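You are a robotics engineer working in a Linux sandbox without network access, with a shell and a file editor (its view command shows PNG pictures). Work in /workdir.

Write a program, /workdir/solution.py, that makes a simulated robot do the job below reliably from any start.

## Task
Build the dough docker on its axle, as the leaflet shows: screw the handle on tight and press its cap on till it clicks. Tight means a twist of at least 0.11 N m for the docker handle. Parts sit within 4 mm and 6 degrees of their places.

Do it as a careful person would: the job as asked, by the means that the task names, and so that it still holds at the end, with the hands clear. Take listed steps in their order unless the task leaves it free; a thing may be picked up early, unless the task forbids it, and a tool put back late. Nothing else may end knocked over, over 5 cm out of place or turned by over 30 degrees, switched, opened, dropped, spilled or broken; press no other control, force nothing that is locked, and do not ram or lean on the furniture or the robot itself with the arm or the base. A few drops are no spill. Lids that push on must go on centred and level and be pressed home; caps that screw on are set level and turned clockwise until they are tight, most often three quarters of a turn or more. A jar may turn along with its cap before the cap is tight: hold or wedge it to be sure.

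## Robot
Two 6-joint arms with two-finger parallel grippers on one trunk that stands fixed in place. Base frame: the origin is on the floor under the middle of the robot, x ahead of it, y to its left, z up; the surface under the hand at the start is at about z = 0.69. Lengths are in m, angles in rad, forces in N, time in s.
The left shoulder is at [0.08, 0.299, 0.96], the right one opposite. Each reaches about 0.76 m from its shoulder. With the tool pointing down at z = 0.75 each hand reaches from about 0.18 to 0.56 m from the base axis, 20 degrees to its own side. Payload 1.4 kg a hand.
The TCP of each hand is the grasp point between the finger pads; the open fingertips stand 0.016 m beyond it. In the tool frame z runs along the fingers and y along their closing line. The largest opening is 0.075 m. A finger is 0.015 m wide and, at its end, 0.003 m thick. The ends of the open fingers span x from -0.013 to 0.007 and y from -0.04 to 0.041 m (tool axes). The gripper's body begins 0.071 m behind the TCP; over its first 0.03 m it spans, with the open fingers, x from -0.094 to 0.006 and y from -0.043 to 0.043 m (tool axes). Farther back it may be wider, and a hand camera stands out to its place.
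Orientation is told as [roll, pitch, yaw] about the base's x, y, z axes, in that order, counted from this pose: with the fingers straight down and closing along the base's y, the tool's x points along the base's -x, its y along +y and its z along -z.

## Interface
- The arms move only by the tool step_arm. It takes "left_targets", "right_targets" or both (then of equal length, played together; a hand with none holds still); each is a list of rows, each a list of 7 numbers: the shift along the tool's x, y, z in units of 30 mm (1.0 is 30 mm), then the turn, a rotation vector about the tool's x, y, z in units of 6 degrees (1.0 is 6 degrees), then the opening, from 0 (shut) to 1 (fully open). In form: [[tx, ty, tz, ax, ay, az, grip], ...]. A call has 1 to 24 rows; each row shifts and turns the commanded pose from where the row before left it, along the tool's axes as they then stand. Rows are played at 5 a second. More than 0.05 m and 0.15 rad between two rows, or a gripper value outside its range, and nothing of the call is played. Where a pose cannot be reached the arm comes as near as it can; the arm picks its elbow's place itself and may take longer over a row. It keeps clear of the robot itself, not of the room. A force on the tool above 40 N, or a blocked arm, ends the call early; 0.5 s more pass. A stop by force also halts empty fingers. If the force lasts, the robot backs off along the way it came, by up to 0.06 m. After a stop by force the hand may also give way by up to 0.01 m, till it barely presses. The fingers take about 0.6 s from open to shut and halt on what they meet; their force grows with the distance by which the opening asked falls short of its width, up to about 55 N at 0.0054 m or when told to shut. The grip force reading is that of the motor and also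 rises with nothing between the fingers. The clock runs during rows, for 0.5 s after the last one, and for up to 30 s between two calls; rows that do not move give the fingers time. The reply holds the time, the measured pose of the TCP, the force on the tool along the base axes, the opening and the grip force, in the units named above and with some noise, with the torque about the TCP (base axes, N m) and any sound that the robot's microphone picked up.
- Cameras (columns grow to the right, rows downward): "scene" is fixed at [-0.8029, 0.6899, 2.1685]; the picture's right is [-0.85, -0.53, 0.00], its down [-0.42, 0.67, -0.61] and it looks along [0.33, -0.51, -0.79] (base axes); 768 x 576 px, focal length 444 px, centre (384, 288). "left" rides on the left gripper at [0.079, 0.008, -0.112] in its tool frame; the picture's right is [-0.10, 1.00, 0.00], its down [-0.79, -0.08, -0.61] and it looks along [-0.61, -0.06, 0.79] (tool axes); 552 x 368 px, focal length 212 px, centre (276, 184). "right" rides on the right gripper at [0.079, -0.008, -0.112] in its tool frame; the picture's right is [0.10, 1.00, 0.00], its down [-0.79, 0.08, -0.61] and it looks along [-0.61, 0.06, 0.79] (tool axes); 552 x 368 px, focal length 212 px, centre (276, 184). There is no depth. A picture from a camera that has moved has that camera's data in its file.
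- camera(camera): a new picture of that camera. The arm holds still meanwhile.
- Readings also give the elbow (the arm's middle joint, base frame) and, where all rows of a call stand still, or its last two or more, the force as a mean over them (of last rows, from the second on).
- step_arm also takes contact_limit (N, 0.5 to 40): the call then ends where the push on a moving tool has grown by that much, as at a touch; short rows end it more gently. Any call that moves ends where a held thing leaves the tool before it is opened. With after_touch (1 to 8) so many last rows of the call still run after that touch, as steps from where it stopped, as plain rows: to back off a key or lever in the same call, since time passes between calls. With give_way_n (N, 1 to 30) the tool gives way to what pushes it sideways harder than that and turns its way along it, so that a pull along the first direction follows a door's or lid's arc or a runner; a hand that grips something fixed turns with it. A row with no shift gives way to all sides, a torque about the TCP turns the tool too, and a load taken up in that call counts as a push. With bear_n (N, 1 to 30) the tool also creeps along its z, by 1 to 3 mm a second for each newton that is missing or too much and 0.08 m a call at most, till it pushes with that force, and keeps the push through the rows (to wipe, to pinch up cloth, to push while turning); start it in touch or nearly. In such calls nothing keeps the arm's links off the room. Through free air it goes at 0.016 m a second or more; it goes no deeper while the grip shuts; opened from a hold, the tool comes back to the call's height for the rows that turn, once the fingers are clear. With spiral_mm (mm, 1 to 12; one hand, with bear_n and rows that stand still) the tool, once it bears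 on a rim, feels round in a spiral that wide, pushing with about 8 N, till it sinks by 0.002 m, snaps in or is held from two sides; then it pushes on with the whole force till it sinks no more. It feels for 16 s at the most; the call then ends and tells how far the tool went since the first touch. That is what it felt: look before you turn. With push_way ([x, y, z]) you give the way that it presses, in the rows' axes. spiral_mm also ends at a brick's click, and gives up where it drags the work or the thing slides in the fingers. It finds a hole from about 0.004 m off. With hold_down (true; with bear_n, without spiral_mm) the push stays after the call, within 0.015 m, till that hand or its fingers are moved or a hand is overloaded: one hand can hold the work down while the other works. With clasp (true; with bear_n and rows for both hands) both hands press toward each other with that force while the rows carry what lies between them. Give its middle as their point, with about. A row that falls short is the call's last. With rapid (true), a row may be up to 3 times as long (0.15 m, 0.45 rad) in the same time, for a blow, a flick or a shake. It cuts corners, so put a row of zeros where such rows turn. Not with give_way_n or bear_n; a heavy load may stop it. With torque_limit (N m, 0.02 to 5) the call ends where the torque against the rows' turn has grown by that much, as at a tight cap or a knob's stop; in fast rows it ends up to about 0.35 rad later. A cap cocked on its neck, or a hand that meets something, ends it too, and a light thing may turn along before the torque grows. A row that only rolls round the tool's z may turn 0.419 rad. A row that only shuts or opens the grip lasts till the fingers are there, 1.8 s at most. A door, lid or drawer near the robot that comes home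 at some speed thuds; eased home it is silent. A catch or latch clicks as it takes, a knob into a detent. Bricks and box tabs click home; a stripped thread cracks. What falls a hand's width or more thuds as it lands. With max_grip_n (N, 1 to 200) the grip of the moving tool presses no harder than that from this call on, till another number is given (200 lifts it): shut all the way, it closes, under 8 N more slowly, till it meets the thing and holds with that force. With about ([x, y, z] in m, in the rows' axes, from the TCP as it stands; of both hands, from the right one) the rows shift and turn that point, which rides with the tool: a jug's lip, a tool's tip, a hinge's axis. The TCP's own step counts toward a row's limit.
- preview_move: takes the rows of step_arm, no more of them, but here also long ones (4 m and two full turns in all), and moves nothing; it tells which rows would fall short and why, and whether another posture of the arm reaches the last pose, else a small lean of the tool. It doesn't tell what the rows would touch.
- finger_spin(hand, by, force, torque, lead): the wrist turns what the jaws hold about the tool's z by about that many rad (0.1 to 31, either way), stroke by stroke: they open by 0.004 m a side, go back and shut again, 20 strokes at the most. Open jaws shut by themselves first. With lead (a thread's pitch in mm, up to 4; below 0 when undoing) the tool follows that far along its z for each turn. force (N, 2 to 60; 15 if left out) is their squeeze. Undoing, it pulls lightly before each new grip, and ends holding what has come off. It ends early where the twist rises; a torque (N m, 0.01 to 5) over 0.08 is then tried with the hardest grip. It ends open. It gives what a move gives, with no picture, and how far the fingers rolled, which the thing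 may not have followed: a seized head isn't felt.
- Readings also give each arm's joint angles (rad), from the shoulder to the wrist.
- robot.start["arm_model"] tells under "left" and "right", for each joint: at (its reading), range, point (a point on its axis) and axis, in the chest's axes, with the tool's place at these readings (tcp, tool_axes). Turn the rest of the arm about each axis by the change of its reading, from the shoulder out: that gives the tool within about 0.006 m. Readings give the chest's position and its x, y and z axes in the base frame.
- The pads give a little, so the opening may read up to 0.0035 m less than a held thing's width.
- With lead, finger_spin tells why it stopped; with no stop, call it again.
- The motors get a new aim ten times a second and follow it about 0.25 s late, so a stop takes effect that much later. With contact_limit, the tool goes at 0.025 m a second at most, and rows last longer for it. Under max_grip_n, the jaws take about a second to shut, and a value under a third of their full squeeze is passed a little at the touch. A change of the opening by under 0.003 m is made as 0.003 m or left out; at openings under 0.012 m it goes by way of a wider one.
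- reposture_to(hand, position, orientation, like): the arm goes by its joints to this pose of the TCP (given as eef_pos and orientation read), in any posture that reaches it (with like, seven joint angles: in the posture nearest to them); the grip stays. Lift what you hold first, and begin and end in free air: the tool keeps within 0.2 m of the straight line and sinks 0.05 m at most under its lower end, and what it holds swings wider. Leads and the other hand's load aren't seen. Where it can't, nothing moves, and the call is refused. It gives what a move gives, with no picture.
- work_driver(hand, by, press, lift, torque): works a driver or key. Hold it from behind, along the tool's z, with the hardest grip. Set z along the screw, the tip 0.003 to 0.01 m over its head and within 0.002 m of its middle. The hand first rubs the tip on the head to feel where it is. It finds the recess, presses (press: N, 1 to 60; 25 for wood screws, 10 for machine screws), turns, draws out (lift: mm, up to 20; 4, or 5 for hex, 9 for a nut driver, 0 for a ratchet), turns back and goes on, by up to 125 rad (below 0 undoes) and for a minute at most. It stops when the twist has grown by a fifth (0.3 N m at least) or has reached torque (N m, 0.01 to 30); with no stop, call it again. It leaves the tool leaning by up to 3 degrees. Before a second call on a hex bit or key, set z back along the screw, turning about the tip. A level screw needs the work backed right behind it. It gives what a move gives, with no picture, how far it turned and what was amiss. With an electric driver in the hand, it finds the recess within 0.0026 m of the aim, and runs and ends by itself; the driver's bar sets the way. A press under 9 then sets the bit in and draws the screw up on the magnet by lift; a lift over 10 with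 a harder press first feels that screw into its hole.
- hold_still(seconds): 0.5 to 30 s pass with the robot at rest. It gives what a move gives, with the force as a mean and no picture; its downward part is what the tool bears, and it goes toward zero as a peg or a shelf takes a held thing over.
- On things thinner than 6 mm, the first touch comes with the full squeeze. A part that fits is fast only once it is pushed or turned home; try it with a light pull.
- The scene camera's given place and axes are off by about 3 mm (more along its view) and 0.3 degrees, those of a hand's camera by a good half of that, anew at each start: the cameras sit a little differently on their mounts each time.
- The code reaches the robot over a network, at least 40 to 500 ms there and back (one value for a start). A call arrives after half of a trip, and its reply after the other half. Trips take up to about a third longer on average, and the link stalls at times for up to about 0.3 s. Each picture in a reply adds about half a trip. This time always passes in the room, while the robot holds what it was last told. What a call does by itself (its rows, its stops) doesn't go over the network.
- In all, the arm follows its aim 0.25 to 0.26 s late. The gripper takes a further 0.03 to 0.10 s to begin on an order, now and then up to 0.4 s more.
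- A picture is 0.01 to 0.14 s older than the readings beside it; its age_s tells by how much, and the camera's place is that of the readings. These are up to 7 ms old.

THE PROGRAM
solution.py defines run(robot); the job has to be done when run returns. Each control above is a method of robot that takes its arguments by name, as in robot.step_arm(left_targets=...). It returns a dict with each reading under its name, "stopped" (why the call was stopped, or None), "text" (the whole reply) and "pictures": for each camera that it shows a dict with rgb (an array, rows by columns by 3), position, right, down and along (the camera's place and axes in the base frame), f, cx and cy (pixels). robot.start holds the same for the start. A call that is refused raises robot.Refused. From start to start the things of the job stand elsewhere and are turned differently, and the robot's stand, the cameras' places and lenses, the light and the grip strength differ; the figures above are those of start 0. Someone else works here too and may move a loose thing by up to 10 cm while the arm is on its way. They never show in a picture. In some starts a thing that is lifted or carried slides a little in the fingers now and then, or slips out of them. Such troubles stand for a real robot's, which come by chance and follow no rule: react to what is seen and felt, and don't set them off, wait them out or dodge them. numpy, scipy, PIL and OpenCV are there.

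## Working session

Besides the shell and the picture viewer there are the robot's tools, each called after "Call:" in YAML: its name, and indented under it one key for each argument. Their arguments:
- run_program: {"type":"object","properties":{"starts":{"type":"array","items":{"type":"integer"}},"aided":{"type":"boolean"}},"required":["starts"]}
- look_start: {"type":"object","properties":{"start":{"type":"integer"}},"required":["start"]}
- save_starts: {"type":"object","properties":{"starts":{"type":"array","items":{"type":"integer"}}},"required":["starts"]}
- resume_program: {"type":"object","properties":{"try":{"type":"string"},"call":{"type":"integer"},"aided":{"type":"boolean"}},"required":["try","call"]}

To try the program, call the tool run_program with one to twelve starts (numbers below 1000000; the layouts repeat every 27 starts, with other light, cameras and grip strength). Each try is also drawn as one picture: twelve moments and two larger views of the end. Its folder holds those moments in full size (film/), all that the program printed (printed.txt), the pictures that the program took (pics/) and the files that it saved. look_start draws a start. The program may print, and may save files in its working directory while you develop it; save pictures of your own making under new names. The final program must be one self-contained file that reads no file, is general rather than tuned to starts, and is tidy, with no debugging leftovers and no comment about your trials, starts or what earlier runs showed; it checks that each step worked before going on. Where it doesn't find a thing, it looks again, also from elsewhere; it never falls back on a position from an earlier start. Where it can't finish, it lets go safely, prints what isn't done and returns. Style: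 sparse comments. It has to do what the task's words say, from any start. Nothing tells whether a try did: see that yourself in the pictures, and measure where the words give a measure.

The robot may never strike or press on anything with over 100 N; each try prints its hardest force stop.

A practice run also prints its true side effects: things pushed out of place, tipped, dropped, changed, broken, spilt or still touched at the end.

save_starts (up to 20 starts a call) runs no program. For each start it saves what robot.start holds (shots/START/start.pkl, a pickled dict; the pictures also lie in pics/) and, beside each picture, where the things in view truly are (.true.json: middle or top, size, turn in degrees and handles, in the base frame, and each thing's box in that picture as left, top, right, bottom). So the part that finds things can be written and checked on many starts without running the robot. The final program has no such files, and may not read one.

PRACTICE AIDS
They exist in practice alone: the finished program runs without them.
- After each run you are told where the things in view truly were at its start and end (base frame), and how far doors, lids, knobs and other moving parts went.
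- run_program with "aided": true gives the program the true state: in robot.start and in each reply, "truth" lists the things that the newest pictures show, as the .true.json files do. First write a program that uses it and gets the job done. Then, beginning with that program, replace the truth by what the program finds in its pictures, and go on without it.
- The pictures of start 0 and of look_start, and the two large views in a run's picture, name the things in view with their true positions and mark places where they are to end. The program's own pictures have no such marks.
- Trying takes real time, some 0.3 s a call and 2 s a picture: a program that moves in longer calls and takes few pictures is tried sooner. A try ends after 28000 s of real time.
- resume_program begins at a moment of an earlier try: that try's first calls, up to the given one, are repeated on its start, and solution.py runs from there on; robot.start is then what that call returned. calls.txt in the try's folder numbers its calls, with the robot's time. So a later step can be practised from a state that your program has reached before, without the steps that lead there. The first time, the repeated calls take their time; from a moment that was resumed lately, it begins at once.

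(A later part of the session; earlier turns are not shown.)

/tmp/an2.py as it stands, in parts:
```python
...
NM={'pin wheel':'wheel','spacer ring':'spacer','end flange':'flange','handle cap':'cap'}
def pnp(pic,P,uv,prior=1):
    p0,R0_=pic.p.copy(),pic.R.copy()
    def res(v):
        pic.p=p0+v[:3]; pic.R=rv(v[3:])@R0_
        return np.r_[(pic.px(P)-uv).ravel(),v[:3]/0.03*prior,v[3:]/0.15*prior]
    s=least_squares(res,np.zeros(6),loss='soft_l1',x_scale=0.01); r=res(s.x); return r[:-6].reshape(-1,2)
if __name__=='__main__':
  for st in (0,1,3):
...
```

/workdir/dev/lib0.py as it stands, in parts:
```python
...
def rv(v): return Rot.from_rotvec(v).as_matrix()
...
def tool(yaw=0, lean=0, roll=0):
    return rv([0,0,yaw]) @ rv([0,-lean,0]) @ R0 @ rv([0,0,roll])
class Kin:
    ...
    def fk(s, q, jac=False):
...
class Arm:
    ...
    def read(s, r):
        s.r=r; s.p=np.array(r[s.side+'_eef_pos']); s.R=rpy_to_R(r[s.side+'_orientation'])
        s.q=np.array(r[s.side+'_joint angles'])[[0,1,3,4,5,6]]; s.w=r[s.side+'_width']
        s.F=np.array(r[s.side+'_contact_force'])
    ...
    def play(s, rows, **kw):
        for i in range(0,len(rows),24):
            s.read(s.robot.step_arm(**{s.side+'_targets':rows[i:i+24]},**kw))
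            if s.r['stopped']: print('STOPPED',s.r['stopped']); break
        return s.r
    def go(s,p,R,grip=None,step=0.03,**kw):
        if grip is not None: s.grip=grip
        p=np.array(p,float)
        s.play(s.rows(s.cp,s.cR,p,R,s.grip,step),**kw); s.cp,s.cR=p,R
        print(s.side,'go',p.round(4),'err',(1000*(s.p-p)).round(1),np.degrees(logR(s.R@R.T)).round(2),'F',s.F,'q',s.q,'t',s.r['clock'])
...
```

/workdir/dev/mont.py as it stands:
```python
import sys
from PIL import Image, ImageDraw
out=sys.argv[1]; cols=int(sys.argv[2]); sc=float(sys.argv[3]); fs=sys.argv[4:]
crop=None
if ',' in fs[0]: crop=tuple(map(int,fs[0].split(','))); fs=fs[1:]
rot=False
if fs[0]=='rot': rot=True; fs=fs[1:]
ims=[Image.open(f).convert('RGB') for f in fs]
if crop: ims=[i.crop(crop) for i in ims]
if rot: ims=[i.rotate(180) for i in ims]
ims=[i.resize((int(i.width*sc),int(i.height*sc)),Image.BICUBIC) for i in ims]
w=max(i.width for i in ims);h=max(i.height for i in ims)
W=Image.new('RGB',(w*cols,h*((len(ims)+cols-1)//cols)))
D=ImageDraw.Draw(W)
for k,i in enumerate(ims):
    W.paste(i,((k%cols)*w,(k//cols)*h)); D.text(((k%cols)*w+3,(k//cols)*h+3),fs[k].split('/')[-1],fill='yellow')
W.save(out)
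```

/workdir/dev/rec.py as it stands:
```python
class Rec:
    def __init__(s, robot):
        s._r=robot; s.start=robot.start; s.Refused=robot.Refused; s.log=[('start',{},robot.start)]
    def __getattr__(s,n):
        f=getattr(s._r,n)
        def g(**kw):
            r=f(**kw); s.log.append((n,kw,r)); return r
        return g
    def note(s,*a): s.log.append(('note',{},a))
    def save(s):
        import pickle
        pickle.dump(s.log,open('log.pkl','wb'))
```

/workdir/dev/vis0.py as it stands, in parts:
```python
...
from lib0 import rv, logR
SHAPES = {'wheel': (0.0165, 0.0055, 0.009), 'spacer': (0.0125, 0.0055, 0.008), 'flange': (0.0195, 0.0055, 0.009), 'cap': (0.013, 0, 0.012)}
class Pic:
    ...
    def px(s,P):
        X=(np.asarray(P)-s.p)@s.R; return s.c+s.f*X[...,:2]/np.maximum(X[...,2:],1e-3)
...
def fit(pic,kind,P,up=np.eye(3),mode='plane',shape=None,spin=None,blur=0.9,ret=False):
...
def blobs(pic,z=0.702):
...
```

View /tmp/z3.png

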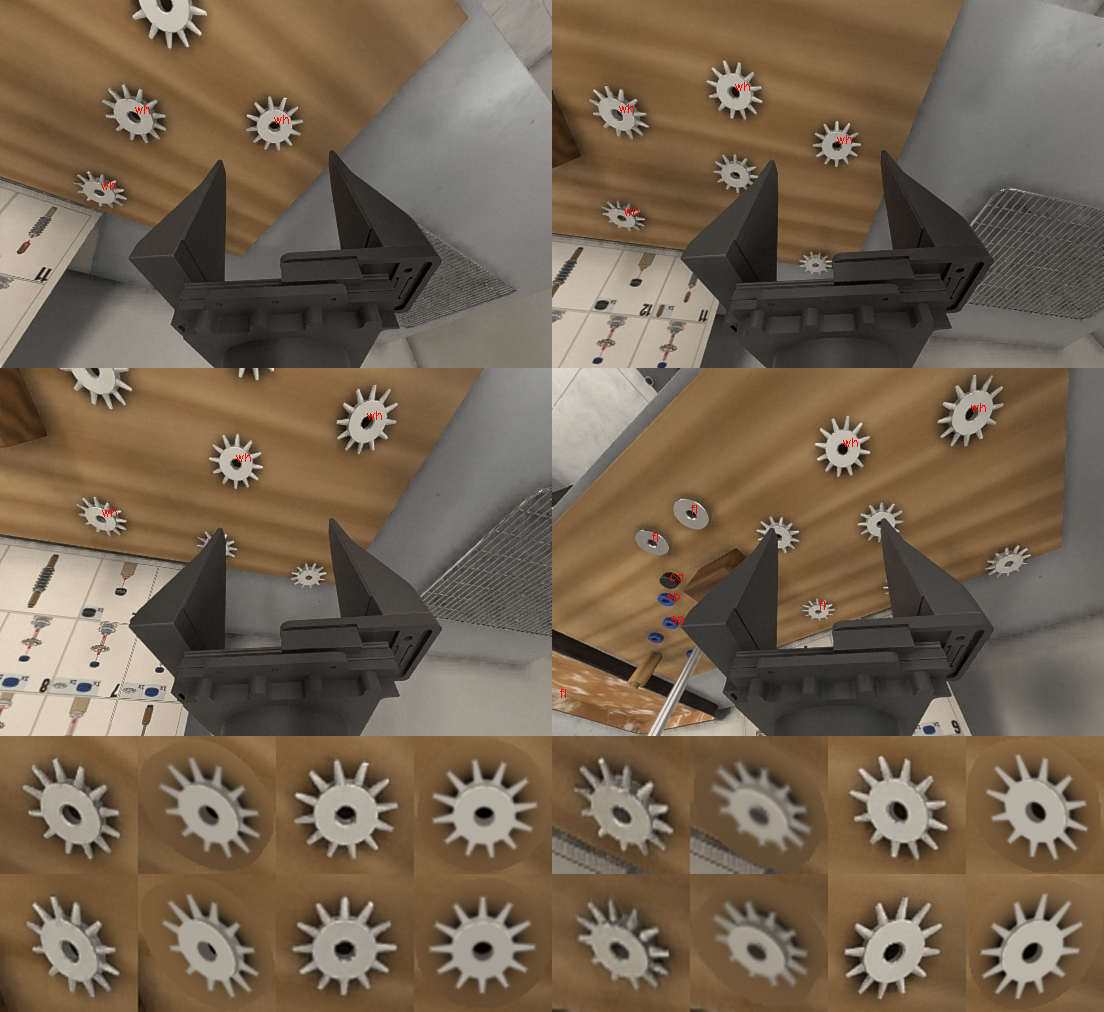

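```bash
cd /workdir/dev; sed -i "s/'wheel': (0.0165, 0.0055, 0.009), 'spacer': (0.0125, 0.0055, 0.008), 'flange': (0.0195, 0.0055, 0.009), 'cap': (0.013, 0, 0.012)/'wheel': (0.0171, 0.0054, 0.009), 'spacer': (0.0129, 0.0053, 0.007), 'flange': (0.02, 0.0054, 0.009), 'cap': (0.0125, 0, 0.012)/" vis0.py
cat > /tmp/an4.py <<'E'
import sys,time; sys.path.insert(0,'/workdir/dev'); sys.path.insert(0,'/tmp')
from an2 import *
import os
def collect(st):
    log=pickle.load(open(f'/workdir/runs/005_start{st}/log.pkl','rb'))
    T={}
    for n,kw,r in log:
        if n!='note':
            for t in r.get('truth',[]):
                if t['name'] in NM: T[str(t['centre'])]=(NM[t['name']],np.array(t['centre'][:2]+[0.702+SHAPES[NM[t['name']]][2]/2]))
    T=list(T.values()); out=[]; last=log[0][2]; K={k:Kin(last,k) for k in ('left','right')}
    for i,(n,kw,r) in enumerate(log):
        if n=='step_arm': prev=last; last=r
        if n!='camera': continue
        side=kw['camera']; pic=Pic(r['pictures'][side]); F=[]
        for k,P,uv in blobs(pic):
            d=[np.linalg.norm(P-Q) if kk==k else 9 for kk,Q in T]; j=int(np.argmin(d))
            if d[j]<0.035:
                o=fit(pic,k,P)
                if o and o['q']<0.42: F.append((j,o['uv']))
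        q=np.array(last[side+'_joint angles'])[[0,1,3,4,5,6]]; qp=np.array(prev[side+'_joint angles'])[[0,1,3,4,5,6]]
        pic.rgb=None; pic.free=None
        if F: out.append((i,side,pic,q,q-qp,F))
    return T,out,K
def grav(K,q):
    p,R,J,P=K.fk(q,True); A=J[3:].T
    ms=[(1.0,(P[1]+P[2])/2,1),(1.0,(P[2]+P[3])/2,2),(0.4,P[4],3),(0.35,P[5],4),(0.6,p+R@[-0.04,0,-0.09],5)]
    t=np.zeros(6)
    for m,c,l in ms:
        for j in range(l+1): t[j]+=A[j]@np.cross(c-P[j],[0,0,-9.81*m])
    return t,J,p
for st in (0,1,3):
    f=f'/tmp/col{st}.pkl'
    if not os.path.exists(f): pickle.dump(collect(st),open(f,'wb'))
    T,out,K=pickle.load(open(f,'rb'))
    for side in ('left','right'):
        O=[o for o in out if o[1]==side]; G=[grav(K[side],o[3]) for o in O]; N=len(O)
        def res(v,mode,pr=False):
            r=[]; dl=v[30:30+2*len(T)].reshape(-1,2)
            for k,((i,_,pic,q,dq,F),(t,J,p)) in enumerate(zip(O,G)):
                d=v[:6].copy()
                if 'g' in mode: d+=v[6:12]*t
                if 'b' in mode: d+=v[12:18]*np.sign(dq)
                if 't' in mode: d+=v[24:30]*np.tanh(t/0.1)
                if 'n' in mode: d+=v[30+2*len(T):].reshape(-1,6)[k]
                tw=J@d; Rr=rv(tw[3:])
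                c=Pic.__new__(Pic); c.f=pic.f;c.c=pic.c
                c.p=p+tw[:3]+Rr@(pic.p+pic.R@v[18:21]-p); c.R=Rr@pic.R@rv(v[21:24])
                P=np.array([T[j][1]+np.r_[dl[j],0] for j,_ in F]); r.append((c.px(P)-np.array([u for _,u in F])).ravel())
            r=np.concatenate(r)
            if pr: return r
            return np.r_[r/0.15,v[:6]/0.05,v[6:12]/0.02,v[12:18]/0.02,v[18:21]/0.002,v[21:24]/0.004,v[24:30]/0.02,dl.ravel()/0.0003,v[30+2*len(T):]/0.003]
        for mode in ('','g','gb','gbt'):
            s=least_squares(res,np.zeros(30+2*len(T)),args=(mode,),x_scale=0.001,loss='soft_l1',f_scale=3); v=s.x*1000
            np.set_printoptions(precision=1)
            print(st,side,N,mode.ljust(3),'rms %.2f'%res(s.x,mode,1).std(),'off',v[:6],'g',v[7:11],'b',v[12:18],'t',v[25:30],'cam',v[18:24])
E
time python3 /tmp/an4.py
```

```text
0 left 27     rms 0.60 off [  6.1   6.6   7.3 -45.9   5.6   6.8] g [ 0. -0. -0.  0.] b [ 0. -0.  0. -0.  0.  0.] t [-0.  0.  0. -0.  0.] cam [  1.7  -0.1  -4.2   5.    2.7 -13.2]
0 left 27 g   rms 0.57 off [  8.6 -11.4  30.4 -37.1   9.   12.2] g [  0.9  -3.6   3.7 100.4] b [ 0. -0. -0. -0.  0.  0.] t [-0.  0. -0. -0. -0.] cam [  3.    0.7  -0.4   5.1   0.3 -13.5]
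0 left 27 gb  rms 0.40 off [  3.1  -3.2  25.6 -36.3   6.9   9.5] g [ 0.6 -2.  -2.5 54.1] b [-2.1 -0.2  0.1 -0.5 -2.3 -2.9] t [ 0. -0. -0. -0.  0.] cam [ 1.3  2.2 -1.5 -3.3 -1.7 -8.4]
0 left 27 gbt rms 0.40 off [  4.3  -5.1  24.5 -32.1   8.7  10.6] g [  0.7  -3.3   0.3 -14.3] b [-2.  -0.2  0.1 -0.4 -2.4 -2.8] t [-0.8  3.9  2.  10.2  8.7] cam [ 1.7  1.2 -0.3 -5.4 -2.5 -9.2]
0 right 28     rms 0.78 off [-15.  -13.4  31.1 -21.7 -16.3  18.4] g [-0. -0.  0.  0.] b [ 0. -0. -0.  0. -0.  0.] t [-0.  0.  0.  0.  0.] cam [-0.7 -2.1 -5.  -4.  -1.6 -3. ]
0 right 28 g   rms 0.71 off [-14.2  56.2  -9.  -19.8 -13.   21.8] g [ -2.4   4.5 -35.  -42.3] b [-0.  0. -0.  0.  0.  0.] t [-0.  0.  0.  0. -0.] cam [  0.2   9.7 -17.   -1.1  -1.   -6.1]
0 right 28 gb  rms 0.47 off [-11.6  10.3  18.4 -21.8 -13.6 -13.1] g [  0.2   1.3 -19.4  -6.6] b [-1.8 -1.3  0.4 -0.9 -2.4 -1.2] t [ 0.  0.  0. -0.  0.] cam [  3.5   6.6 -10.5   0.5 -23.4  19.4]
0 right 28 gbt rms 0.47 off [-11.6   9.2  16.  -32.3 -13.6 -12.4] g [  0.2   1.2 -19.9   8.8] b [-1.8 -1.3  0.4 -0.9 -2.4 -1.2] t [  1.5   2.6  10.4  -1.8 -32.3] cam [  3.4   6.8 -10.6   0.7 -22.8  18.8]
1 left 32     rms 1.33 off [-28.5 -20.7  38.3  12.9 -17.6   3.6] g [ 0.  0. -0. -0.] b [-0.  0.  0. -0.  0.  0.] t [ 0. -0. -0.  0.  0.] cam [-2.7  9.3 -7.2 32.5 16.2 -6.6]
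1 left 32 g   rms 1.11 off [-20.3 140.8   5.   77.1  -0.8   4.5] g [ -7.4 -19.5   5.6 -33.3] b [ 0.  0.  0. -0.  0. -0.] t [ 0. -0.  0.  0.  0.] cam [ -3.6  12.5 -20.6  19.9  10.5  -8.9]
1 left 32 gb  rms 0.73 off [-24.5  93.6 -21.1  55.3 -13.2   8.8] g [  -4.3   -5.1   -7.5 -126.8] b [-3.5 -1.6  1.2 -0.6 -2.8 -1.5] t [ 0. -0. -0.  0.  0.] cam [ -4.8  10.7 -16.9  10.5  13.8   4.4]
1 left 32 gbt rms 0.68 off [-24.6  76.7  -7.5  49.  -11.9   7. ] g [-4.2 -8.8 -2.8  6.4] b [-3.2 -1.5  1.1 -0.5 -2.5 -1.4] t [ 11.1  -1.2  12.5 -13.5   1.6] cam [ -4.6   8.8 -15.4  11.8  13.1   2.4]
1 right 28     rms 0.79 off [-13.1  16.1 -17.9 -24.9 -63.   -0.5] g [-0.  0. -0.  0.] b [-0. -0. -0. -0.  0.  0.] t [-0. -0. -0.  0. -0.] cam [  0.2  -4.2  -2.8 -25.2  -1.7 -15.5]
1 right 28 g   rms 0.74 off [-20.4 -36.2   7.  -62.1 -70.6   4.4] g [  2.6   6.7 -16.9  40.2] b [ 0. -0.  0.  0.  0.  0.] t [-0.  0.  0.  0. -0.] cam [  0.6   3.1  -0.5  -4.7   1.3 -21.3]
1 right 28 gb  rms 0.55 off [-15.6 -56.5  27.1 -57.8 -64.2   0.6] g [ 4.3  1.3  4.9 31.9] b [-1.4 -0.4  0.5 -0.7 -2.7 -4.6] t [ 0. -0. -0. -0. -0.] cam [ -1.2   0.2   3.4  -6.7   3.9 -14.1]
1 right 28 gbt rms 0.55 off [-15.6 -51.   23.7 -34.  -64.3   0.7] g [4.3 1.3 6.2 5.7] b [-1.4 -0.4  0.5 -0.7 -2.7 -4.6] t [ -7.8   3.8 -23.1   3.4  21.3] cam [ -1.3  -0.4   3.9  -7.4   4.  -14.3]
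3 left 32     rms 1.31 off [ -4.2  22.3  -7.6 -17.4 -14.3   3.7] g [ 0.  0. -0.  0.] b [-0.  0.  0. -0. -0. -0.] t [-0. -0. -0. -0.  0.] cam [ -2.4   8.7  -9.6  20.2  20.2 -26.6]
3 left 32 g   rms 1.25 off [ -3.4  53.7  -2.4  -0.1 -10.1   6.1] g [-1.2 -6.7  2.6 34.1] b [ 0. -0.  0.  0. -0. -0.] t [-0. -0.  0.  0.  0.] cam [ -1.5  10.2 -11.9  17.7  16.  -28.5]
3 left 32 gb  rms 0.85 off [-13.   26.5 -13.5   9.1 -20.8 -25.7] g [  0.7  -2.4  -0.8 -15.7] b [-2.6 -1.2  0.8 -1.1 -3.4 -3.9] t [-0.  0.  0.  0. -0.] cam [ -7.7   5.7  -7.3   1.3  34.8 -39.9]
3 left 32 gbt rms 0.86 off [-13.5  21.8 -10.1  10.4 -21.  -22.6] g [ 0.7 -3.5  0.2 -3.7] b [-2.6 -1.1  0.7 -1.  -3.4 -3.6] t [ 3.5 -1.6  3.3 -0.8 19.3] cam [ -7.4   5.   -6.5   1.7  32.6 -36.7]
3 right 28     rms 1.03 off [ -9.8 -31.8  68.8 -57.1 -23.2   2.9] g [-0. -0. -0. -0.] b [-0.  0. -0.  0.  0.  0.] t [-0. -0.  0.  0.  0.] cam [  6.1   2.   -1.8   6.5 -39.6  57.8]
3 right 28 g   rms 0.91 off [-16.7  70.5 -49.4 -43.7 -30.2  18.3] g [ -3.5  19.3 -74.4 -53.5] b [ 0. -0. -0.  0.  0.  0.] t [-0.  0.  0. -0.  0.] cam [  7.6  18.5 -19.1   2.7 -33.3  39.7]
3 right 28 gb  rms 0.65 off [-10.5 -17.5  25.8 -56.4 -26.3  -1. ] g [  1.2   8.9 -34.7 -17.8] b [-1.6 -1.9  0.3 -1.6 -2.4 -5.5] t [-0. -0.  0.  0.  0.] cam [  6.9  12.6  -7.1  11.  -44.5  58.5]
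3 right 28 gbt rms 0.63 off [ -10.4  -11.3   26.6 -203.8  -25.8    1.7] g [  1.2   7.9 -38.6  10.4] b [-1.6 -2.   0.2 -1.7 -2.4 -5.7] t [ -1.8   4.2 146.   -3.8  38.6] cam [  6.6  14.3  -8.4  12.7 -42.4  56.8]
real	0m58.433s
user	1m35.679s
sys	0m0.667s
```

```bash
cd /workdir/dev; cat > /tmp/an5.py <<'E'
import sys,time; sys.path.insert(0,'/workdir/dev'); sys.path.insert(0,'/tmp')
from an2 import *
src=open('/tmp/an4.py').read(); exec(src[src.index('def grav'):src.index('for st in (0,1,3)')])
np.set_printoptions(precision=1)
def twist(a,c,p): return np.r_[np.cross(a,p-c),a]
for st in (0,1,3):
    T,out,K=pickle.load(open(f'/tmp/col{st}.pkl','rb'))
    for side in ('left','right'):
        O=[o for o in out if o[1]==side]; N=len(O); qm=np.mean([o[3] for o in O],0)
        B=[]
        for i,_,pic,q,dq,F in O:
            t,J,p=grav(K[side],q); _,R,_,P=K[side].fk(q,True); A=J[3:].T
            b={'off':(J,0.04),'g':(J*t,0.01),'b':(J*np.sign(dq),0.004),'s':(J*(q-qm),0.02),'c':(J*(q-qm)**2,0.02),
               'cam':(np.hstack([np.vstack([pic.R*.002,0*R]),np.array([twist(a,pic.p,p)*.003 for a in pic.R.T]).T]),1),
               'tool':(np.hstack([np.vstack([R*.005,0*R]),np.vstack([0*R,R*.04])]),1),
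               'base':(np.hstack([np.vstack([np.eye(3)*.005,0*R]),np.array([twist(a,P[0],p)*.01 for a in np.eye(3)]).T]),1),
               'link':(np.hstack([np.vstack([np.array([P[2]-P[1],P[3]-P[2],p-P[3]]).T*0.01,0*R]),np.array([twist(np.cross(A[j],A[1]) if j in(0,4) else (P[j+1]-P[j])/np.linalg.norm(P[j+1]-P[j]),P[j],p)*.01 for j in (1,2,3)]).T]),1)}
            B.append((b,p))
        for mode in (['off','g','b','cam'],['off','g','b','cam','tool'],['off','g','b','cam','s'],['off','g','b','cam','base'],['off','g','b','cam','link'],['off','g','b','cam','s','c'],['off','g','b','cam','s','c','base','link','tool']):
            M=[np.hstack([b[m][0]*b[m][1] for m in mode]) for b,p in B]; n=M[0].shape[1]
            def res(v,pr=False):
                r=[]; dl=v[n:].reshape(-1,2)*3e-4
                for (i,_,pic,q,dq,F),m,(b,p) in zip(O,M,B):
                    tw=m@v[:n]; Rr=cv2.Rodrigues(tw[3:])[0]
                    c=Pic.__new__(Pic); c.f=pic.f;c.c=pic.c;c.p=p+tw[:3]+Rr@(pic.p-p); c.R=Rr@pic.R
                    P=np.array([T[j][1]+np.r_[dl[j],0] for j,_ in F]); r.append((c.px(P)-np.array([u for _,u in F])).ravel())
                r=np.concatenate(r)
                if pr: return r
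                r=r/0.3
                return np.r_[np.sign(r)*np.sqrt(8*(np.sqrt(1+r*r/4)-1)),v]
            s=least_squares(res,np.zeros(n+2*len(T)),max_nfev=10); r=res(s.x,1)
            o='';k=0
            for m in mode:
                w=B[0][0][m]; d=w[0].shape[1]
                if m==mode[-1] or m=='off': o+=f' {m} {s.x[k:k+d]*(w[1]*1000 if w[1]!=1 else 1)}'
                k+=d
            print(st,side[0],'rms %.2f mad %.2f cost %.0f'%(r.std(),1.48*np.median(abs(r)),s.cost),o)
E
time python3 /tmp/an5.py
```

```text
0 l rms 0.46 mad 0.36 cost 128  off [  0.7 -12.7  35.  -36.5   5.1   9.7] cam [ 1.   0.1 -0.3 -0.1 -1.5 -1.9]
0 l rms 0.46 mad 0.34 cost 121  off [  3.9  -9.3  30.4 -36.5  10.8   4.2] tool [-0.   0.3  0.4  0.3  0.  -0.2]
0 l rms 0.37 mad 0.33 cost 81  off [ -3.  -17.8  54.  -60.5   5.2  11. ] s [ 5.3  6.3  6.8 22.  -8.2 -5. ]
0 l rms 0.37 mad 0.29 cost 75  off [  1.5  32.3   1.3 -53.2   3.   12.9] base [-1.3  0.4  0.6 -0.2 -1.6 -0. ]
0 l rms 0.43 mad 0.33 cost 119  off [  2.3   2.   36.1 -43.2   7.8  10.7] link [ 0.9 -1.7  1.1  0.2 -0.2  0.2]
0 l rms 0.36 mad 0.28 cost 75  off [ -1.2 -38.3  49.5 -49.7   6.5  12. ] c [ -6.7  15.6  -4.8   4.5 -19.1   1.6]
0 l rms 0.33 mad 0.22 cost 61  off [  4.3 -11.2   4.5 -43.5  -5.1  11.7] tool [ 0.1 -0.2 -0.  -0.1 -0.3 -0.2]
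0 r rms 0.57 mad 0.42 cost 531  off [ -8.5  -0.2  30.6 -21.6  -8.5   9.6] cam [-0.3  1.5 -4.1 -0.5 -1.7  0.7]
0 r rms 0.58 mad 0.42 cost 526  off [ -9.1   4.6  27.7 -20.9  -9.5   3.6] tool [ 0.5 -0.2 -0.6  0.1 -0.1  0.2]
0 r rms 0.54 mad 0.42 cost 446  off [ -4.8  15.  -20.2  11.2  -5.4  11.6] s [-10.6  12.6  -2.  -23.3 -23.6  -0.1]
0 r rms 0.45 mad 0.33 cost 295  off [ -2.7  -9.4   9.1 -15.5 -14.4  10.6] base [ 0.6  0.1 -0.4 -1.1 -1.4 -0. ]
0 r rms 0.55 mad 0.44 cost 496  off [-12.3   1.7  31.  -22.6   4.8   8. ] link [ 0.2  0.6 -0.9  0.5  1.3 -0.4]
0 r rms 0.52 mad 0.40 cost 420  off [-4.  19.4 -4.1  8.3 -4.1 13.4] c [ 21.2   8.9  -8.9  20.2  -9.5 -34.2]
0 r rms 0.43 mad 0.28 cost 270  off [ -5.3   8.7 -22.4  12.9 -10.5   3.5] tool [ 0.5 -0.3 -0.3  0.2 -0.1  0.2]
1 l rms 1.44 mad 1.02 cost 1121  off [-14.9  66.2 -21.8  97.2  -6.3  10.9] cam [-2.6 -0.6 -1.   1.4  3.6  2.5]
1 l rms 1.43 mad 0.97 cost 1095  off [-19.   55.2 -16.5  92.9 -13.4  10. ] tool [ 0.3 -1.   0.6 -0.5  0.1  0.1]
1 l rms 0.90 mad 0.77 cost 578  off [ 1.   6.3 -9.9 86.4  0.9 20.6] s [-33.6 -94.7 -18.1 -22.7  28.4 -19.3]
1 l rms 0.64 mad 0.39 cost 291  off [-0.5  0.9 20.  49.7 -3.3 18.9] base [ 3.5  0.2 -0.6 -0.1 -1.3  0. ]
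1 l rms 1.35 mad 0.89 cost 1037  off [-33.2 -10.9   5.9  98.3  14.6 -12.7] link [ 1.8  4.4  0.2 -1.4 -1.7 -0.8]
1 l rms 0.82 mad 0.67 cost 514  off [-3.4 45.7  6.6 71.7  0.8 17.5] c [ 16.7 -21.7  22.7 -79.3 -41.1  20.3]
1 l rms 0.53 mad 0.38 cost 244  off [-3.3  8.4 57.2 25.7 -2.  11.1] tool [ 0.  -0.4 -0.8 -0.2  0.  -0.2]
1 r rms 0.66 mad 0.55 cost 483  off [-11.4 -81.7  50.6 -61.9 -59.1  -7.9] cam [-0.6 -1.2  2.5 -2.6 -0.2 -0.9]
1 r rms 0.73 mad 0.58 cost 485  off [-11.1 -77.5  41.4 -47.4 -58.2  -6.5] tool [-0.2 -0.4  1.4  0.1 -0.5 -0. ]
1 r rms 0.52 mad 0.46 cost 289  off [-17.9 -34.   94.  -91.4 -61.1 -11.5] s [ 24.4  15.  -30.1 -22.6   0.5  -3.3]
1 r rms 0.50 mad 0.42 cost 272  off [-15.6 -48.5  26.7 -63.9 -63.7 -11. ] base [-2.2 -0.3 -0.8 -0.9  0.7 -0.1]
1 r rms 0.59 mad 0.51 cost 387  off [ -2.6 -59.9  40.8 -79.1 -74.8  -1.8] link [-4.5 -1.3 -0.1 -1.1 -1.1 -0.2]
1 r rms 0.49 mad 0.42 cost 273  off [-18.1 -31.5  76.6 -94.2 -61.7 -12.3] c [  4.2 -12.2  -0.9  54.7  -9.6  24.8]
1 r rms 0.48 mad 0.45 cost 255  off [ -6.7 -38.8  16.6 -56.5 -62.   -6. ] tool [-0.7 -0.2  0.1  0.1  0.  -0.1]
3 l rms 0.97 mad 0.74 cost 602  off [-14.5  15.5 -17.   15.8 -24.2  20.1] cam [-1.8  1.6 -2.2  0.8  3.3  1. ]
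3 l rms 0.93 mad 0.68 cost 577  off [-18.8  -2.6  -7.1  17.3 -30.1  18.1] tool [-0.7 -1.6  1.6 -0.4 -0.   0.1]
3 l rms 0.82 mad 0.56 cost 454  off [ -5.5  39.3  64.1 -35.7 -16.4  24.6] s [ -9.3 -13.8 -24.    3.8  -0.2  -6.7]
3 l rms 0.87 mad 0.53 cost 464  off [ -4.1   1.3   3.6   3.  -16.2  25.9] base [ 0.5  0.3 -1.   0.3 -1.4  0. ]
3 l rms 0.92 mad 0.67 cost 554  off [-15.4  48.3 -30.7  14.9 -12.1  -0.7] link [-1.3 -2.3  0.8 -0.1  1.1 -3.1]
3 l rms 0.76 mad 0.54 cost 424  off [ -6.3   9.2  93.1 -36.6 -16.7  24.4] c [  4.3  -1.3  12.6 -58.8 -33.9   7.4]
3 l rms 0.71 mad 0.46 cost 376  off [ -0.   -7.   90.2 -43.4  -7.3  12.8] tool [-0.3 -1.   0.3  0.2 -0.   0. ]
3 r rms 0.71 mad 0.63 cost 599  off [-11.9 -30.7  43.  -53.4 -25.4  56.8] cam [-0.4  4.1 -2.3  1.4 -1.6  3. ]
3 r rms 0.70 mad 0.62 cost 586  off [-12.4 -47.   54.4 -57.7 -26.4  29.6] tool [-1.4  0.2  0.7  0.   0.3  0.7]
3 r rms 0.67 mad 0.57 cost 553  off [-10.9 -82.3  35.9  -9.8 -24.   57. ] s [  0.7 -46.  -11.4 -33.6 -27.2  -5.1]
3 r rms 0.67 mad 0.58 cost 544  off [ -7.5 -94.5  47.5 -37.4 -34.1  57.7] base [ 1.4 -0.  -1.1 -1.9  2.  -0. ]
3 r rms 0.64 mad 0.55 cost 537  off [-14.3 -83.2  48.2 -44.7 -43.6  80.2] link [-0.8  3.4  0.5  0.4 -0.2 -2.7]
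3 r rms 0.63 mad 0.59 cost 504  off [-12.7  -8.2  56.1 -17.6 -25.8  56.9] c [ 26.5   8.9 -14.  -19.1 -24.    4.6]
3 r rms 0.58 mad 0.45 cost 428  off [-13.3 -61.6  17.6  23.9 -63.8  49.2] tool [-0.2  0.6  1.2  0.6  0.   1. ]
real	0m34.365s
user	1m2.512s
sys	0m0.135s
```

```bash
cd /workdir/dev; cat > /tmp/an6.py <<'E'
import sys,time,json; sys.path.insert(0,'/workdir/dev'); sys.path.insert(0,'/tmp')
from an2 import *
from PIL import Image
import glob
T,_=pickle.load(open('/tmp/obs0.pkl','rb'))
def load(f):
    c=json.load(open(f.replace('.png','.json'))); c['rgb']=np.array(Image.open(f).convert('RGB')); pic=Pic(c); M=[]
    for it in range(2):
        M=[]
        for k,P,uv in blobs(pic):
            d=[np.linalg.norm(P-Q) if kk==k else 9 for kk,Q in T]; j=int(np.argmin(d))
            if d[j]<0.035:
                o=fit(pic,k,P)
                if o and o['q']<0.5: M.append((T[j][1],o['uv']))
        if len(M)>=2: e=pnp(pic,np.array([m[0] for m in M]),np.array([m[1] for m in M]),0.5); 
    print(f,len(M),e.std() if len(M)>1 else None)
    return pic
def draw(pic,cs,ctr,r,S=4):
    u,v=pic.px(ctr).astype(int); im=np.pad(pic.rgb.astype(np.uint8),((200,200),(200,200),(0,0)))[v-r+200:v+r+200,u-r+200:u+r+200]
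    S=500/(2*r); im=cv2.resize(im,(500,500),interpolation=cv2.INTER_CUBIC)
    for c in cs:
        q=(pic.px(np.array(c))-[u-r,v-r]+0.5)*S-0.5
        cv2.polylines(im,[np.round(q*16).astype(np.int32)],True,(0,255,0),1,cv2.LINE_AA,4)
    return im[::-1,::-1]
def circ(x,y,z,r): return [[x+r*np.cos(t),y+r*np.sin(t),z] for t in np.linspace(0,6.283,40)]
def sq(x,y,z,h,c=0):
    return [[x+sx*(h-c)+c*np.cos(t),y+sy*(h-c)+c*np.sin(t),z] for k,(sx,sy) in enumerate(((1,1),(-1,1),(-1,-1),(1,-1))) for t in np.linspace(k*np.pi/2,(k+1)*np.pi/2,6)]
if __name__=='__main__':
    P='/workdir/runs/004_start0/pics/'
    a=load(P+'019_left.png'); b=load(P+'014_left.png'); c=load(P+'016_left.png'); d=load(P+'028_right.png'); e=load(P+'032_right.png'); f=load(P+'034_right.png')
    x,y=0.404,0.14
    A=[sq(x,y,0.702,0.035),sq(x,y,0.747,0.035),sq(x,y,0.772,0.0135,0.006),circ(x,y,0.776,0.012),circ(x,y,0.776,0.005),circ(x,y,0.912,0.005),circ(x,y,0.924,0.004)]
    x,y=0.484,-0.185
    H=[sq(x,y,0.702,0.0135,0.006),sq(x,y,0.764,0.0135,0.006),circ(x,y,0.764,0.008),circ(x,y,0.772,0.008)]
    ims=[draw(a,A,[.404,.14,.8],65),draw(b,A,[.404,.14,.75],60),draw(c,A,[.404,.14,.9],45),draw(d,A,[.404,.14,.745],85),draw(e,H,[x,y,.74],35),draw(f,H,[x,y,.74],62)]
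    Image.fromarray(np.vstack([np.hstack(ims[:3]),np.hstack(ims[3:])])).save('/tmp/z4.png')
E
python3 /tmp/an6.py
```

```text
/workdir/runs/004_start0/pics/019_left.png 5 0.04529250587103102
/workdir/runs/004_start0/pics/014_left.png 1 None
/workdir/runs/004_start0/pics/016_left.png 4 0.025559826821839184
/workdir/runs/004_start0/pics/028_right.png 5 0.07137021133120465
/workdir/runs/004_start0/pics/032_right.png 5 0.08949215118053597
/workdir/runs/004_start0/pics/034_right.png 6 0.06745806205013448
```

View /tmp/z4.png

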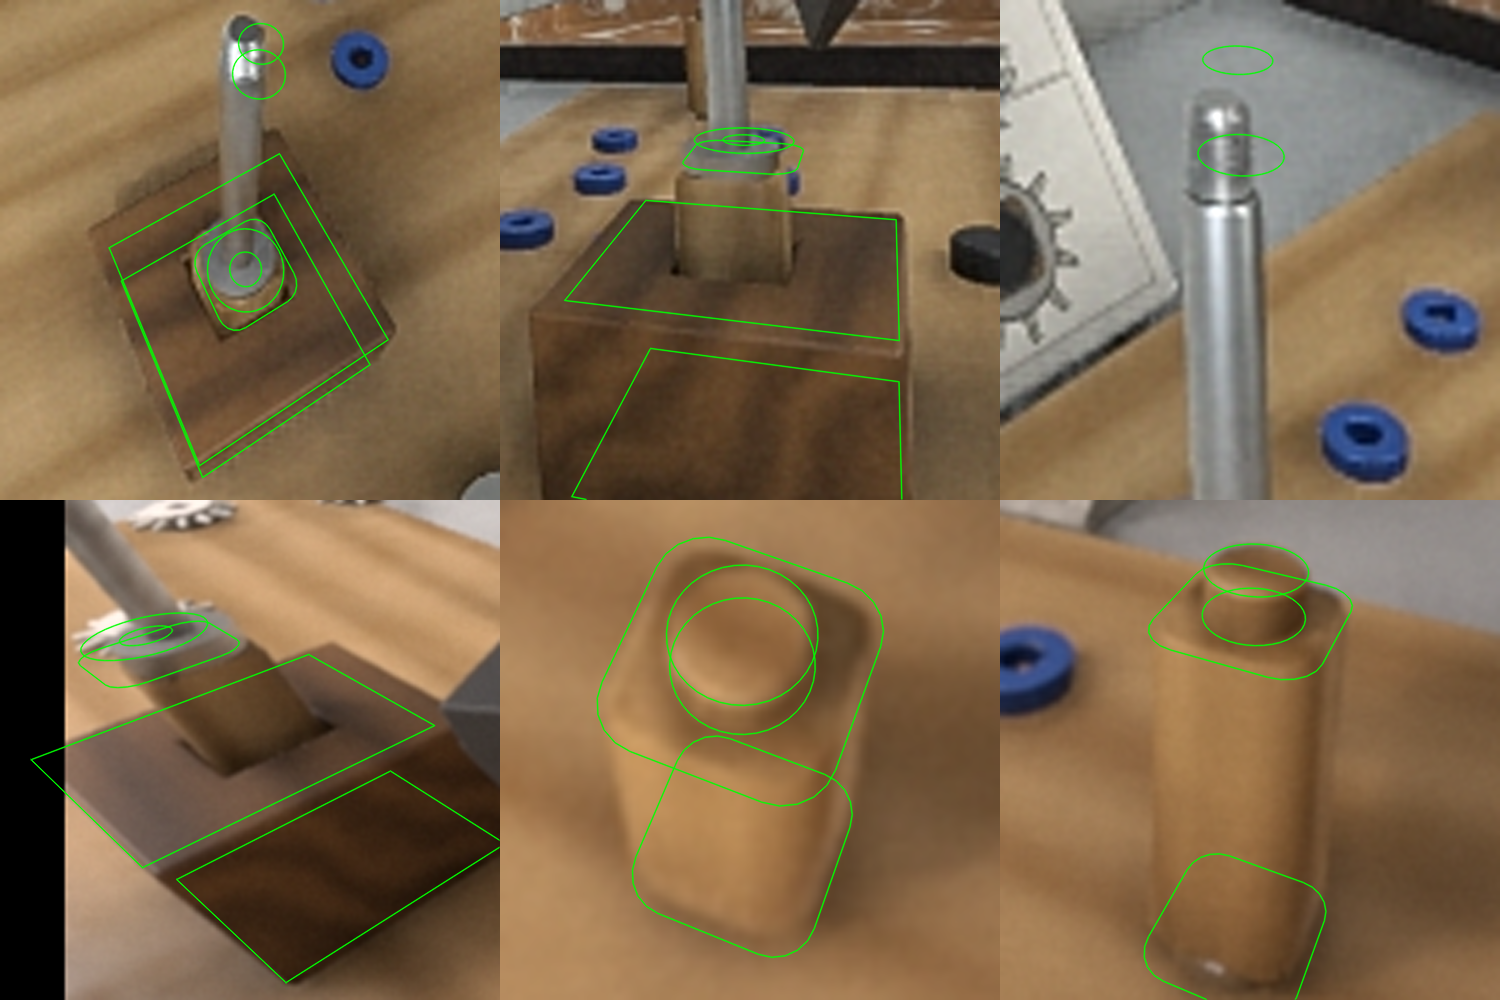

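```bash
cd /workdir/dev; cat > e4.py <<'E'
def run(robot):
    robot=Rec(robot)
    try: main(robot)
    finally: robot.save(); print(' '*2500)
def main(robot):
    L=Arm(robot,'left'); R=Arm(robot,'right')
    R.go([0.3,-0.15,0.9],tool(0,0)); R.go([0.3,-0.15,0.77],tool(0,-0.1))
    L.go([0.5,0.3,0.85],tool(0,0)); L.go([0.52,0.33,0.77],tool(0,-0.1))
    for g in (1,0.7,0.35,0):
        for A in (L,R):
            A.grip=g; A.play([[0,0,0,0,0,0,g]]*3); A.pic(); print(A.w)
    L.go([0.52,0.33,0.74],tool(0,0.35),grip=0.5)
    def show(t): print(t,L.p,L.q,L.F,L.r['stopped'], '|'.join(l for l in L.r['text'].split('\n') if not l.startswith(('left_','right_','chest'))))
    show('pre')
    d=L.cR.T@[0,0,-0.004]/0.03
    for i in range(12):
        L.play([[*d,0,0,0,0.5]]); show('down')
    for i in range(12):
        L.play([[*-d,0,0,0,0.5]]); show('up')
    L.play([[*d,0,0,0,0.5]]*16,contact_limit=4); show('cl')
    L.play([[0,0,0,0,0,0,0.5]]*2); show('still')
    for i in range(6):
        L.play([[*-d,0,0,0,0.5]]); show('up')
    L.play([[0,0,0,0,0,0,0.5]]*10,bear_n=4); show('bear')
    L.play([[0,0,0,0,0,0,0.5]]*2); show('still')
    for i in range(8):
        L.play([[*-d,0,0,0,0.5]]); show('up')
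    L.read(robot.reposture_to(hand='left',position=[0.5,0.33,0.8],orientation=[0,-0.3,0])); show('rep')
    L.play([[0,0,0,0,0,0,0.5]]*2); show('still')
E
cat lib0.py rec.py e4.py > ../solution.py
```

```text
(no output)
```

Call:
run_program:
  starts: [0]

```text
start 0: the program ran to its end; ended at 65 s after 65 calls; force stops 0; side effects: none; picture: runs/006_start0/film.png
truly, at the start (base frame, m): end flange middle [0.304, 0.175, 0.706], turned -90.0 degrees; pin wheel middle [0.328, 0.259, 0.706], turned 154.0 degrees; spacer ring middle [0.519, 0.03, 0.706], turned -56.0 degrees; pin wheel middle [0.384, 0.538, 0.706], turned -97.0 degrees; spacer ring middle [0.509, -0.04, 0.706], turned -22.0 degrees; pin wheel middle [0.508, 0.52, 0.706], turned 39.0 degrees; spacer ring middle [0.524, -0.11, 0.706], turned 12.0 degrees; pin wheel middle [0.597, 0.481, 0.706], turned 92.0 degrees; spacer ring middle [0.471, 0.04, 0.706], turned 120.0 degrees; pin wheel middle [0.434, 0.365, 0.706], turned 63.0 degrees; spacer ring middle [0.429, -0.05, 0.706], turned 80.0 degrees; pin wheel middle [0.31, 0.457, 0.706], turned -11.0 degrees; spacer ring middle [0.444, -0.12, 0.706], turned 114.0 degrees; pin wheel middle [0.288, 0.346, 0.706], turned -82.0 degrees; end flange middle [0.304, 0.095, 0.706], turned 148.0 degrees; docker handle middle [0.484, -0.185, 0.737], turned -90.0 degrees
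truly, at the end (base frame, m): pin wheel middle [0.328, 0.259, 0.706], turned 154.0 degrees; spacer ring middle [0.519, 0.03, 0.706], turned -56.0 degrees; pin wheel middle [0.384, 0.538, 0.706], turned -97.0 degrees; pin wheel middle [0.508, 0.52, 0.706], turned 39.0 degrees; pin wheel middle [0.597, 0.481, 0.706], turned 92.0 degrees; spacer ring middle [0.471, 0.04, 0.706], turned 120.0 degrees; pin wheel middle [0.434, 0.365, 0.706], turned 63.0 degrees; spacer ring middle [0.429, -0.05, 0.706], turned 80.0 degrees; pin wheel middle [0.31, 0.457, 0.706], turned -11.0 degrees; pin wheel middle [0.288, 0.346, 0.706], turned -82.0 degrees; end flange middle [0.304, 0.095, 0.706], turned 148.0 degrees; docker handle middle [0.484, -0.185, 0.737], turned -90.0 degrees; handle cap middle [0.343, 0.026, 0.708], turned -108.0 degrees; docker axle middle [0.409, 0.14, 0.81], turned -90.0 degrees; long wooden board middle [0.409, 0.14, 0.718], turned -90.0 degrees; docker leaflet middle [0.71, 0.14, 0.823], turned -90.0 degrees
```

```bash
cd /workdir; cut -c1-260 runs/006_start0/printed.txt | sed 's/left joints allow.*//; s/  */ /g'; python3 dev/mont.py /tmp/z5.png 4 1.15 100,130,460,330 $(ls runs/006_start0/pics/*left.png | grep -v 000_) $(ls runs/006_start0/pics/*right.png | grep -v 000_)
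```

```text
right go [ 0.3 -0.15 0.9 ] err [-4.3 -0.2 -1.1] [-1.88 1.73 -0.89] F [1.8 0.9 0.7] q [0.497 0.257 1.866 1.061 1.585 0.513] t 1.6
right go [ 0.3 -0.15 0.77] err [-2.6 -1.5 7.4] [-0.8 -0.11 -0.44] F [-0.2 0.7 0. ] q [0.469 0.545 2.023 0.667 1.539 0.475] t 3.3
left go [0.5 0.3 0.85] err [-1.4 -3.7 4.1] [ 0. -0.92 0.4 ] F [-3.2 -0.6 0.1] q [0.007 0.909 1.011 1.208 1.573 0.014] t 5.4
left go [0.52 0.33 0.77] err [ 3.3 -4.6 3.6] [ 0.01 -1.6 0.97] F [-4.1 -0.7 -0.5] q [-0.051 1.292 0.609 1.311 1.574 -0.033] t 6.6
0.075
0.075
0.053
0.053
0.026
0.026
0.0
0.0
left go [0.52 0.33 0.74] err [-23.6 -3.9 -17.8] [0.18 6.07 0.87] F [ 2.2 0.2 -1.2] q [-0.058 0.895 1.597 0.405 1.564 -0.044] t 21.6
pre [0.4964 0.3261 0.7222] [-0.058 0.895 1.597 0.405 1.564 -0.044] [ 2.2 0.2 -1.2] None clock: 21.6|
down [0.5115 0.3265 0.725 ] [-0.058 0.892 1.599 0.344 1.562 -0.044] [ 1.4 -0.3 -0.8] None clock: 22.5|
down [0.5138 0.327 0.7252] [-0.058 0.892 1.6 0.333 1.562 -0.044] [ 1.6 0.6 -0.9] None clock: 23.4|
down [0.5173 0.3271 0.7257] [-0.059 0.892 1.6 0.319 1.562 -0.044] [1.3 0. 0. ] None clock: 24.2|
down [0.5193 0.3273 0.7257] [-0.059 0.892 1.6 0.309 1.562 -0.044] [ 1.2 -0.5 -0.4] None clock: 25.1|
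down [0.5216 0.3275 0.7259] [-0.059 0.892 1.6 0.3 1.562 -0.044] [ 0.1 0.1 -0.7] None clock: 26.0|
down [0.5237 0.3284 0.7261] [-0.059 0.894 1.6 0.29 1.56 -0.045] [0.6 0.5 1.2] None clock: 26.9|
down [0.5245 0.3283 0.7238] [-0.061 0.899 1.6 0.281 1.56 -0.045] [-0.9 -0.2 0.5] None clock: 27.7|
down [0.5256 0.3286 0.7212] [-0.061 0.906 1.6 0.271 1.56 -0.045] [0.2 0.1 0.9] None clock: 28.6|
down [0.5238 0.3285 0.715 ] [-0.061 0.92 1.6 0.262 1.56 -0.045] [-0.6 0. 1.7] None clock: 29.5|
down [0.5243 0.3285 0.7148] [-0.061 0.922 1.6 0.258 1.56 -0.045] [-1.2 -0.2 3.8] None clock: 30.4|
down [0.5243 0.3285 0.7145] [-0.061 0.922 1.6 0.258 1.559 -0.045] [-2.7 -0.4 6.6] None clock: 31.2|
down [0.5242 0.3289 0.7142] [-0.063 0.923 1.6 0.258 1.555 -0.045] [-4.8 -0.5 9.3] None clock: 32.1|
up [0.5242 0.329 0.7143] [-0.065 0.923 1.6 0.258 1.553 -0.047] [-3.6 0.2 8.8] None clock: 33.0|
up [0.5243 0.329 0.7145] [-0.065 0.922 1.6 0.258 1.553 -0.047] [-2.8 0.4 7.7] None clock: 33.9|
up [0.5243 0.3291 0.7147] [-0.065 0.922 1.6 0.258 1.552 -0.047] [-2. 0.2 7.1] None clock: 34.7|
up [0.5244 0.3291 0.7148] [-0.065 0.922 1.6 0.258 1.552 -0.047] [-1.4 -0.8 5.4] None clock: 35.6|
up [0.5244 0.3291 0.715 ] [-0.065 0.922 1.6 0.258 1.552 -0.047] [0.3 0.3 4.2] None clock: 36.5|
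up [0.5244 0.3289 0.7152] [-0.065 0.92 1.602 0.258 1.552 -0.047] [ 0.4 -0.5 2.8] None clock: 37.4|
up [0.5244 0.3288 0.7152] [-0.065 0.92 1.602 0.258 1.552 -0.047] [ 2.1 -0.6 -0.1] None clock: 38.2|
up [0.5243 0.3288 0.7153] [-0.065 0.92 1.602 0.258 1.552 -0.047] [ 2.3 -0.2 -0.5] None clock: 39.1|
up [0.5219 0.3285 0.7157] [-0.065 0.918 1.602 0.271 1.552 -0.049] [ 2. 0.2 -1.4] None clock: 40.0|
up [0.5176 0.3284 0.7171] [-0.065 0.913 1.602 0.293 1.552 -0.049] [ 0.6 -0.1 -0.8] None clock: 40.9|
up [0.5183 0.3282 0.7222] [-0.065 0.899 1.602 0.304 1.552 -0.049] [ 1.7 -0.4 -1.4] None clock: 41.7|
up [0.518 0.3286 0.7263] [-0.065 0.89 1.602 0.312 1.552 -0.049] [ 1.1 0. -0.8] None clock: 42.6|
STOPPED stopped in row 12 (left hand): the force on the tool changed by as much as was asked; the commanded pose now lies on the row's line, as far along as the tool got
cl [0.5236 0.3286 0.7151] [-0.063 0.92 1.602 0.262 1.552 -0.047] [-1. -0.4 2.6] stopped in row 12 (left hand): the force on the tool changed by as much as was asked; the commanded pose now lies on the row's line, as far along as the tool got clock: 45.7
still [0.5236 0.3286 0.7152] [-0.063 0.92 1.602 0.262 1.552 -0.047] [-1.1 -0.6 1.3] None clock: 46.8|
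up [0.5236 0.3286 0.7153] [-0.063 0.92 1.602 0.262 1.552 -0.047] [ 1.1 0.5 -0.3] None clock: 47.6|
up [0.5236 0.3286 0.7155] [-0.063 0.918 1.602 0.262 1.552 -0.047] [ 0.9 -0.5 0. ] None clock: 48.5|
up [0.5233 0.3287 0.7156] [-0.065 0.918 1.602 0.264 1.552 -0.047] [-0.2 -0.4 -0.5] None clock: 49.4|
up [0.5211 0.3284 0.7158] [-0.065 0.916 1.602 0.274 1.552 -0.047] [ 1.4 -0.5 -1. ] None clock: 50.3|
up [0.5186 0.3281 0.719 ] [-0.063 0.908 1.602 0.295 1.552 -0.047] [ 1. -0.3 -0.6] None clock: 51.1|
up [0.5185 0.3276 0.7232] [-0.063 0.897 1.602 0.304 1.552 -0.047] [ 1. 0. -2.] None clock: 52.0|
bear [0.5283 0.3279 0.7163] [-0.063 0.939 1.552 0.305 1.552 -0.047] [-2.9 0. 0.1] None clock: 54.7|
still [0.5286 0.3279 0.7163] [-0.063 0.939 1.552 0.305 1.552 -0.047] [-2.4 0.1 1.4] None clock: 55.8|
up [0.5287 0.3283 0.7165] [-0.063 0.939 1.552 0.305 1.552 -0.047] [-2. -0.4 0.9] None clock: 56.7|
up [0.5287 0.3283 0.7166] [-0.063 0.939 1.55 0.305 1.552 -0.047] [-0.7 0.8 -0.7] None clock: 57.5|
up [0.5288 0.328 0.7168] [-0.063 0.939 1.55 0.305 1.552 -0.047] [-0.8 -0.6 0.2] None clock: 58.4|
up [0.5283 0.3278 0.717 ] [-0.063 0.939 1.55 0.309 1.552 -0.047] [-0.5 0.3 -0.8] None clock: 59.3|
up [0.527 0.3283 0.7168] [-0.063 0.937 1.55 0.316 1.552 -0.047] [-0.2 0.1 -1.7] None clock: 60.3|
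up [0.5253 0.328 0.7171] [-0.063 0.937 1.55 0.323 1.552 -0.047] [ 1.2 -0.7 -1.6] None clock: 61.1|
up [0.5242 0.328 0.7196] [-0.063 0.93 1.55 0.333 1.552 -0.047] [ 0.3 0.5 -1.1] None clock: 62.0|
up [0.5244 0.328 0.723 ] [-0.063 0.922 1.55 0.342 1.552 -0.047] [ 0.1 0.2 -2.2] None clock: 62.9|
rep [0.5176 0.3287 0.8032] [-0.065 0.709 1.585 0.489 1.552 -0.049] [1.8 0. 1.8] None clock: 63.9
still [0.5069 0.328 0.7994] [-0.065 0.707 1.597 0.517 1.552 -0.049] [ 2.1 -0.3 -0.5] None clock: 65.0|
 
```

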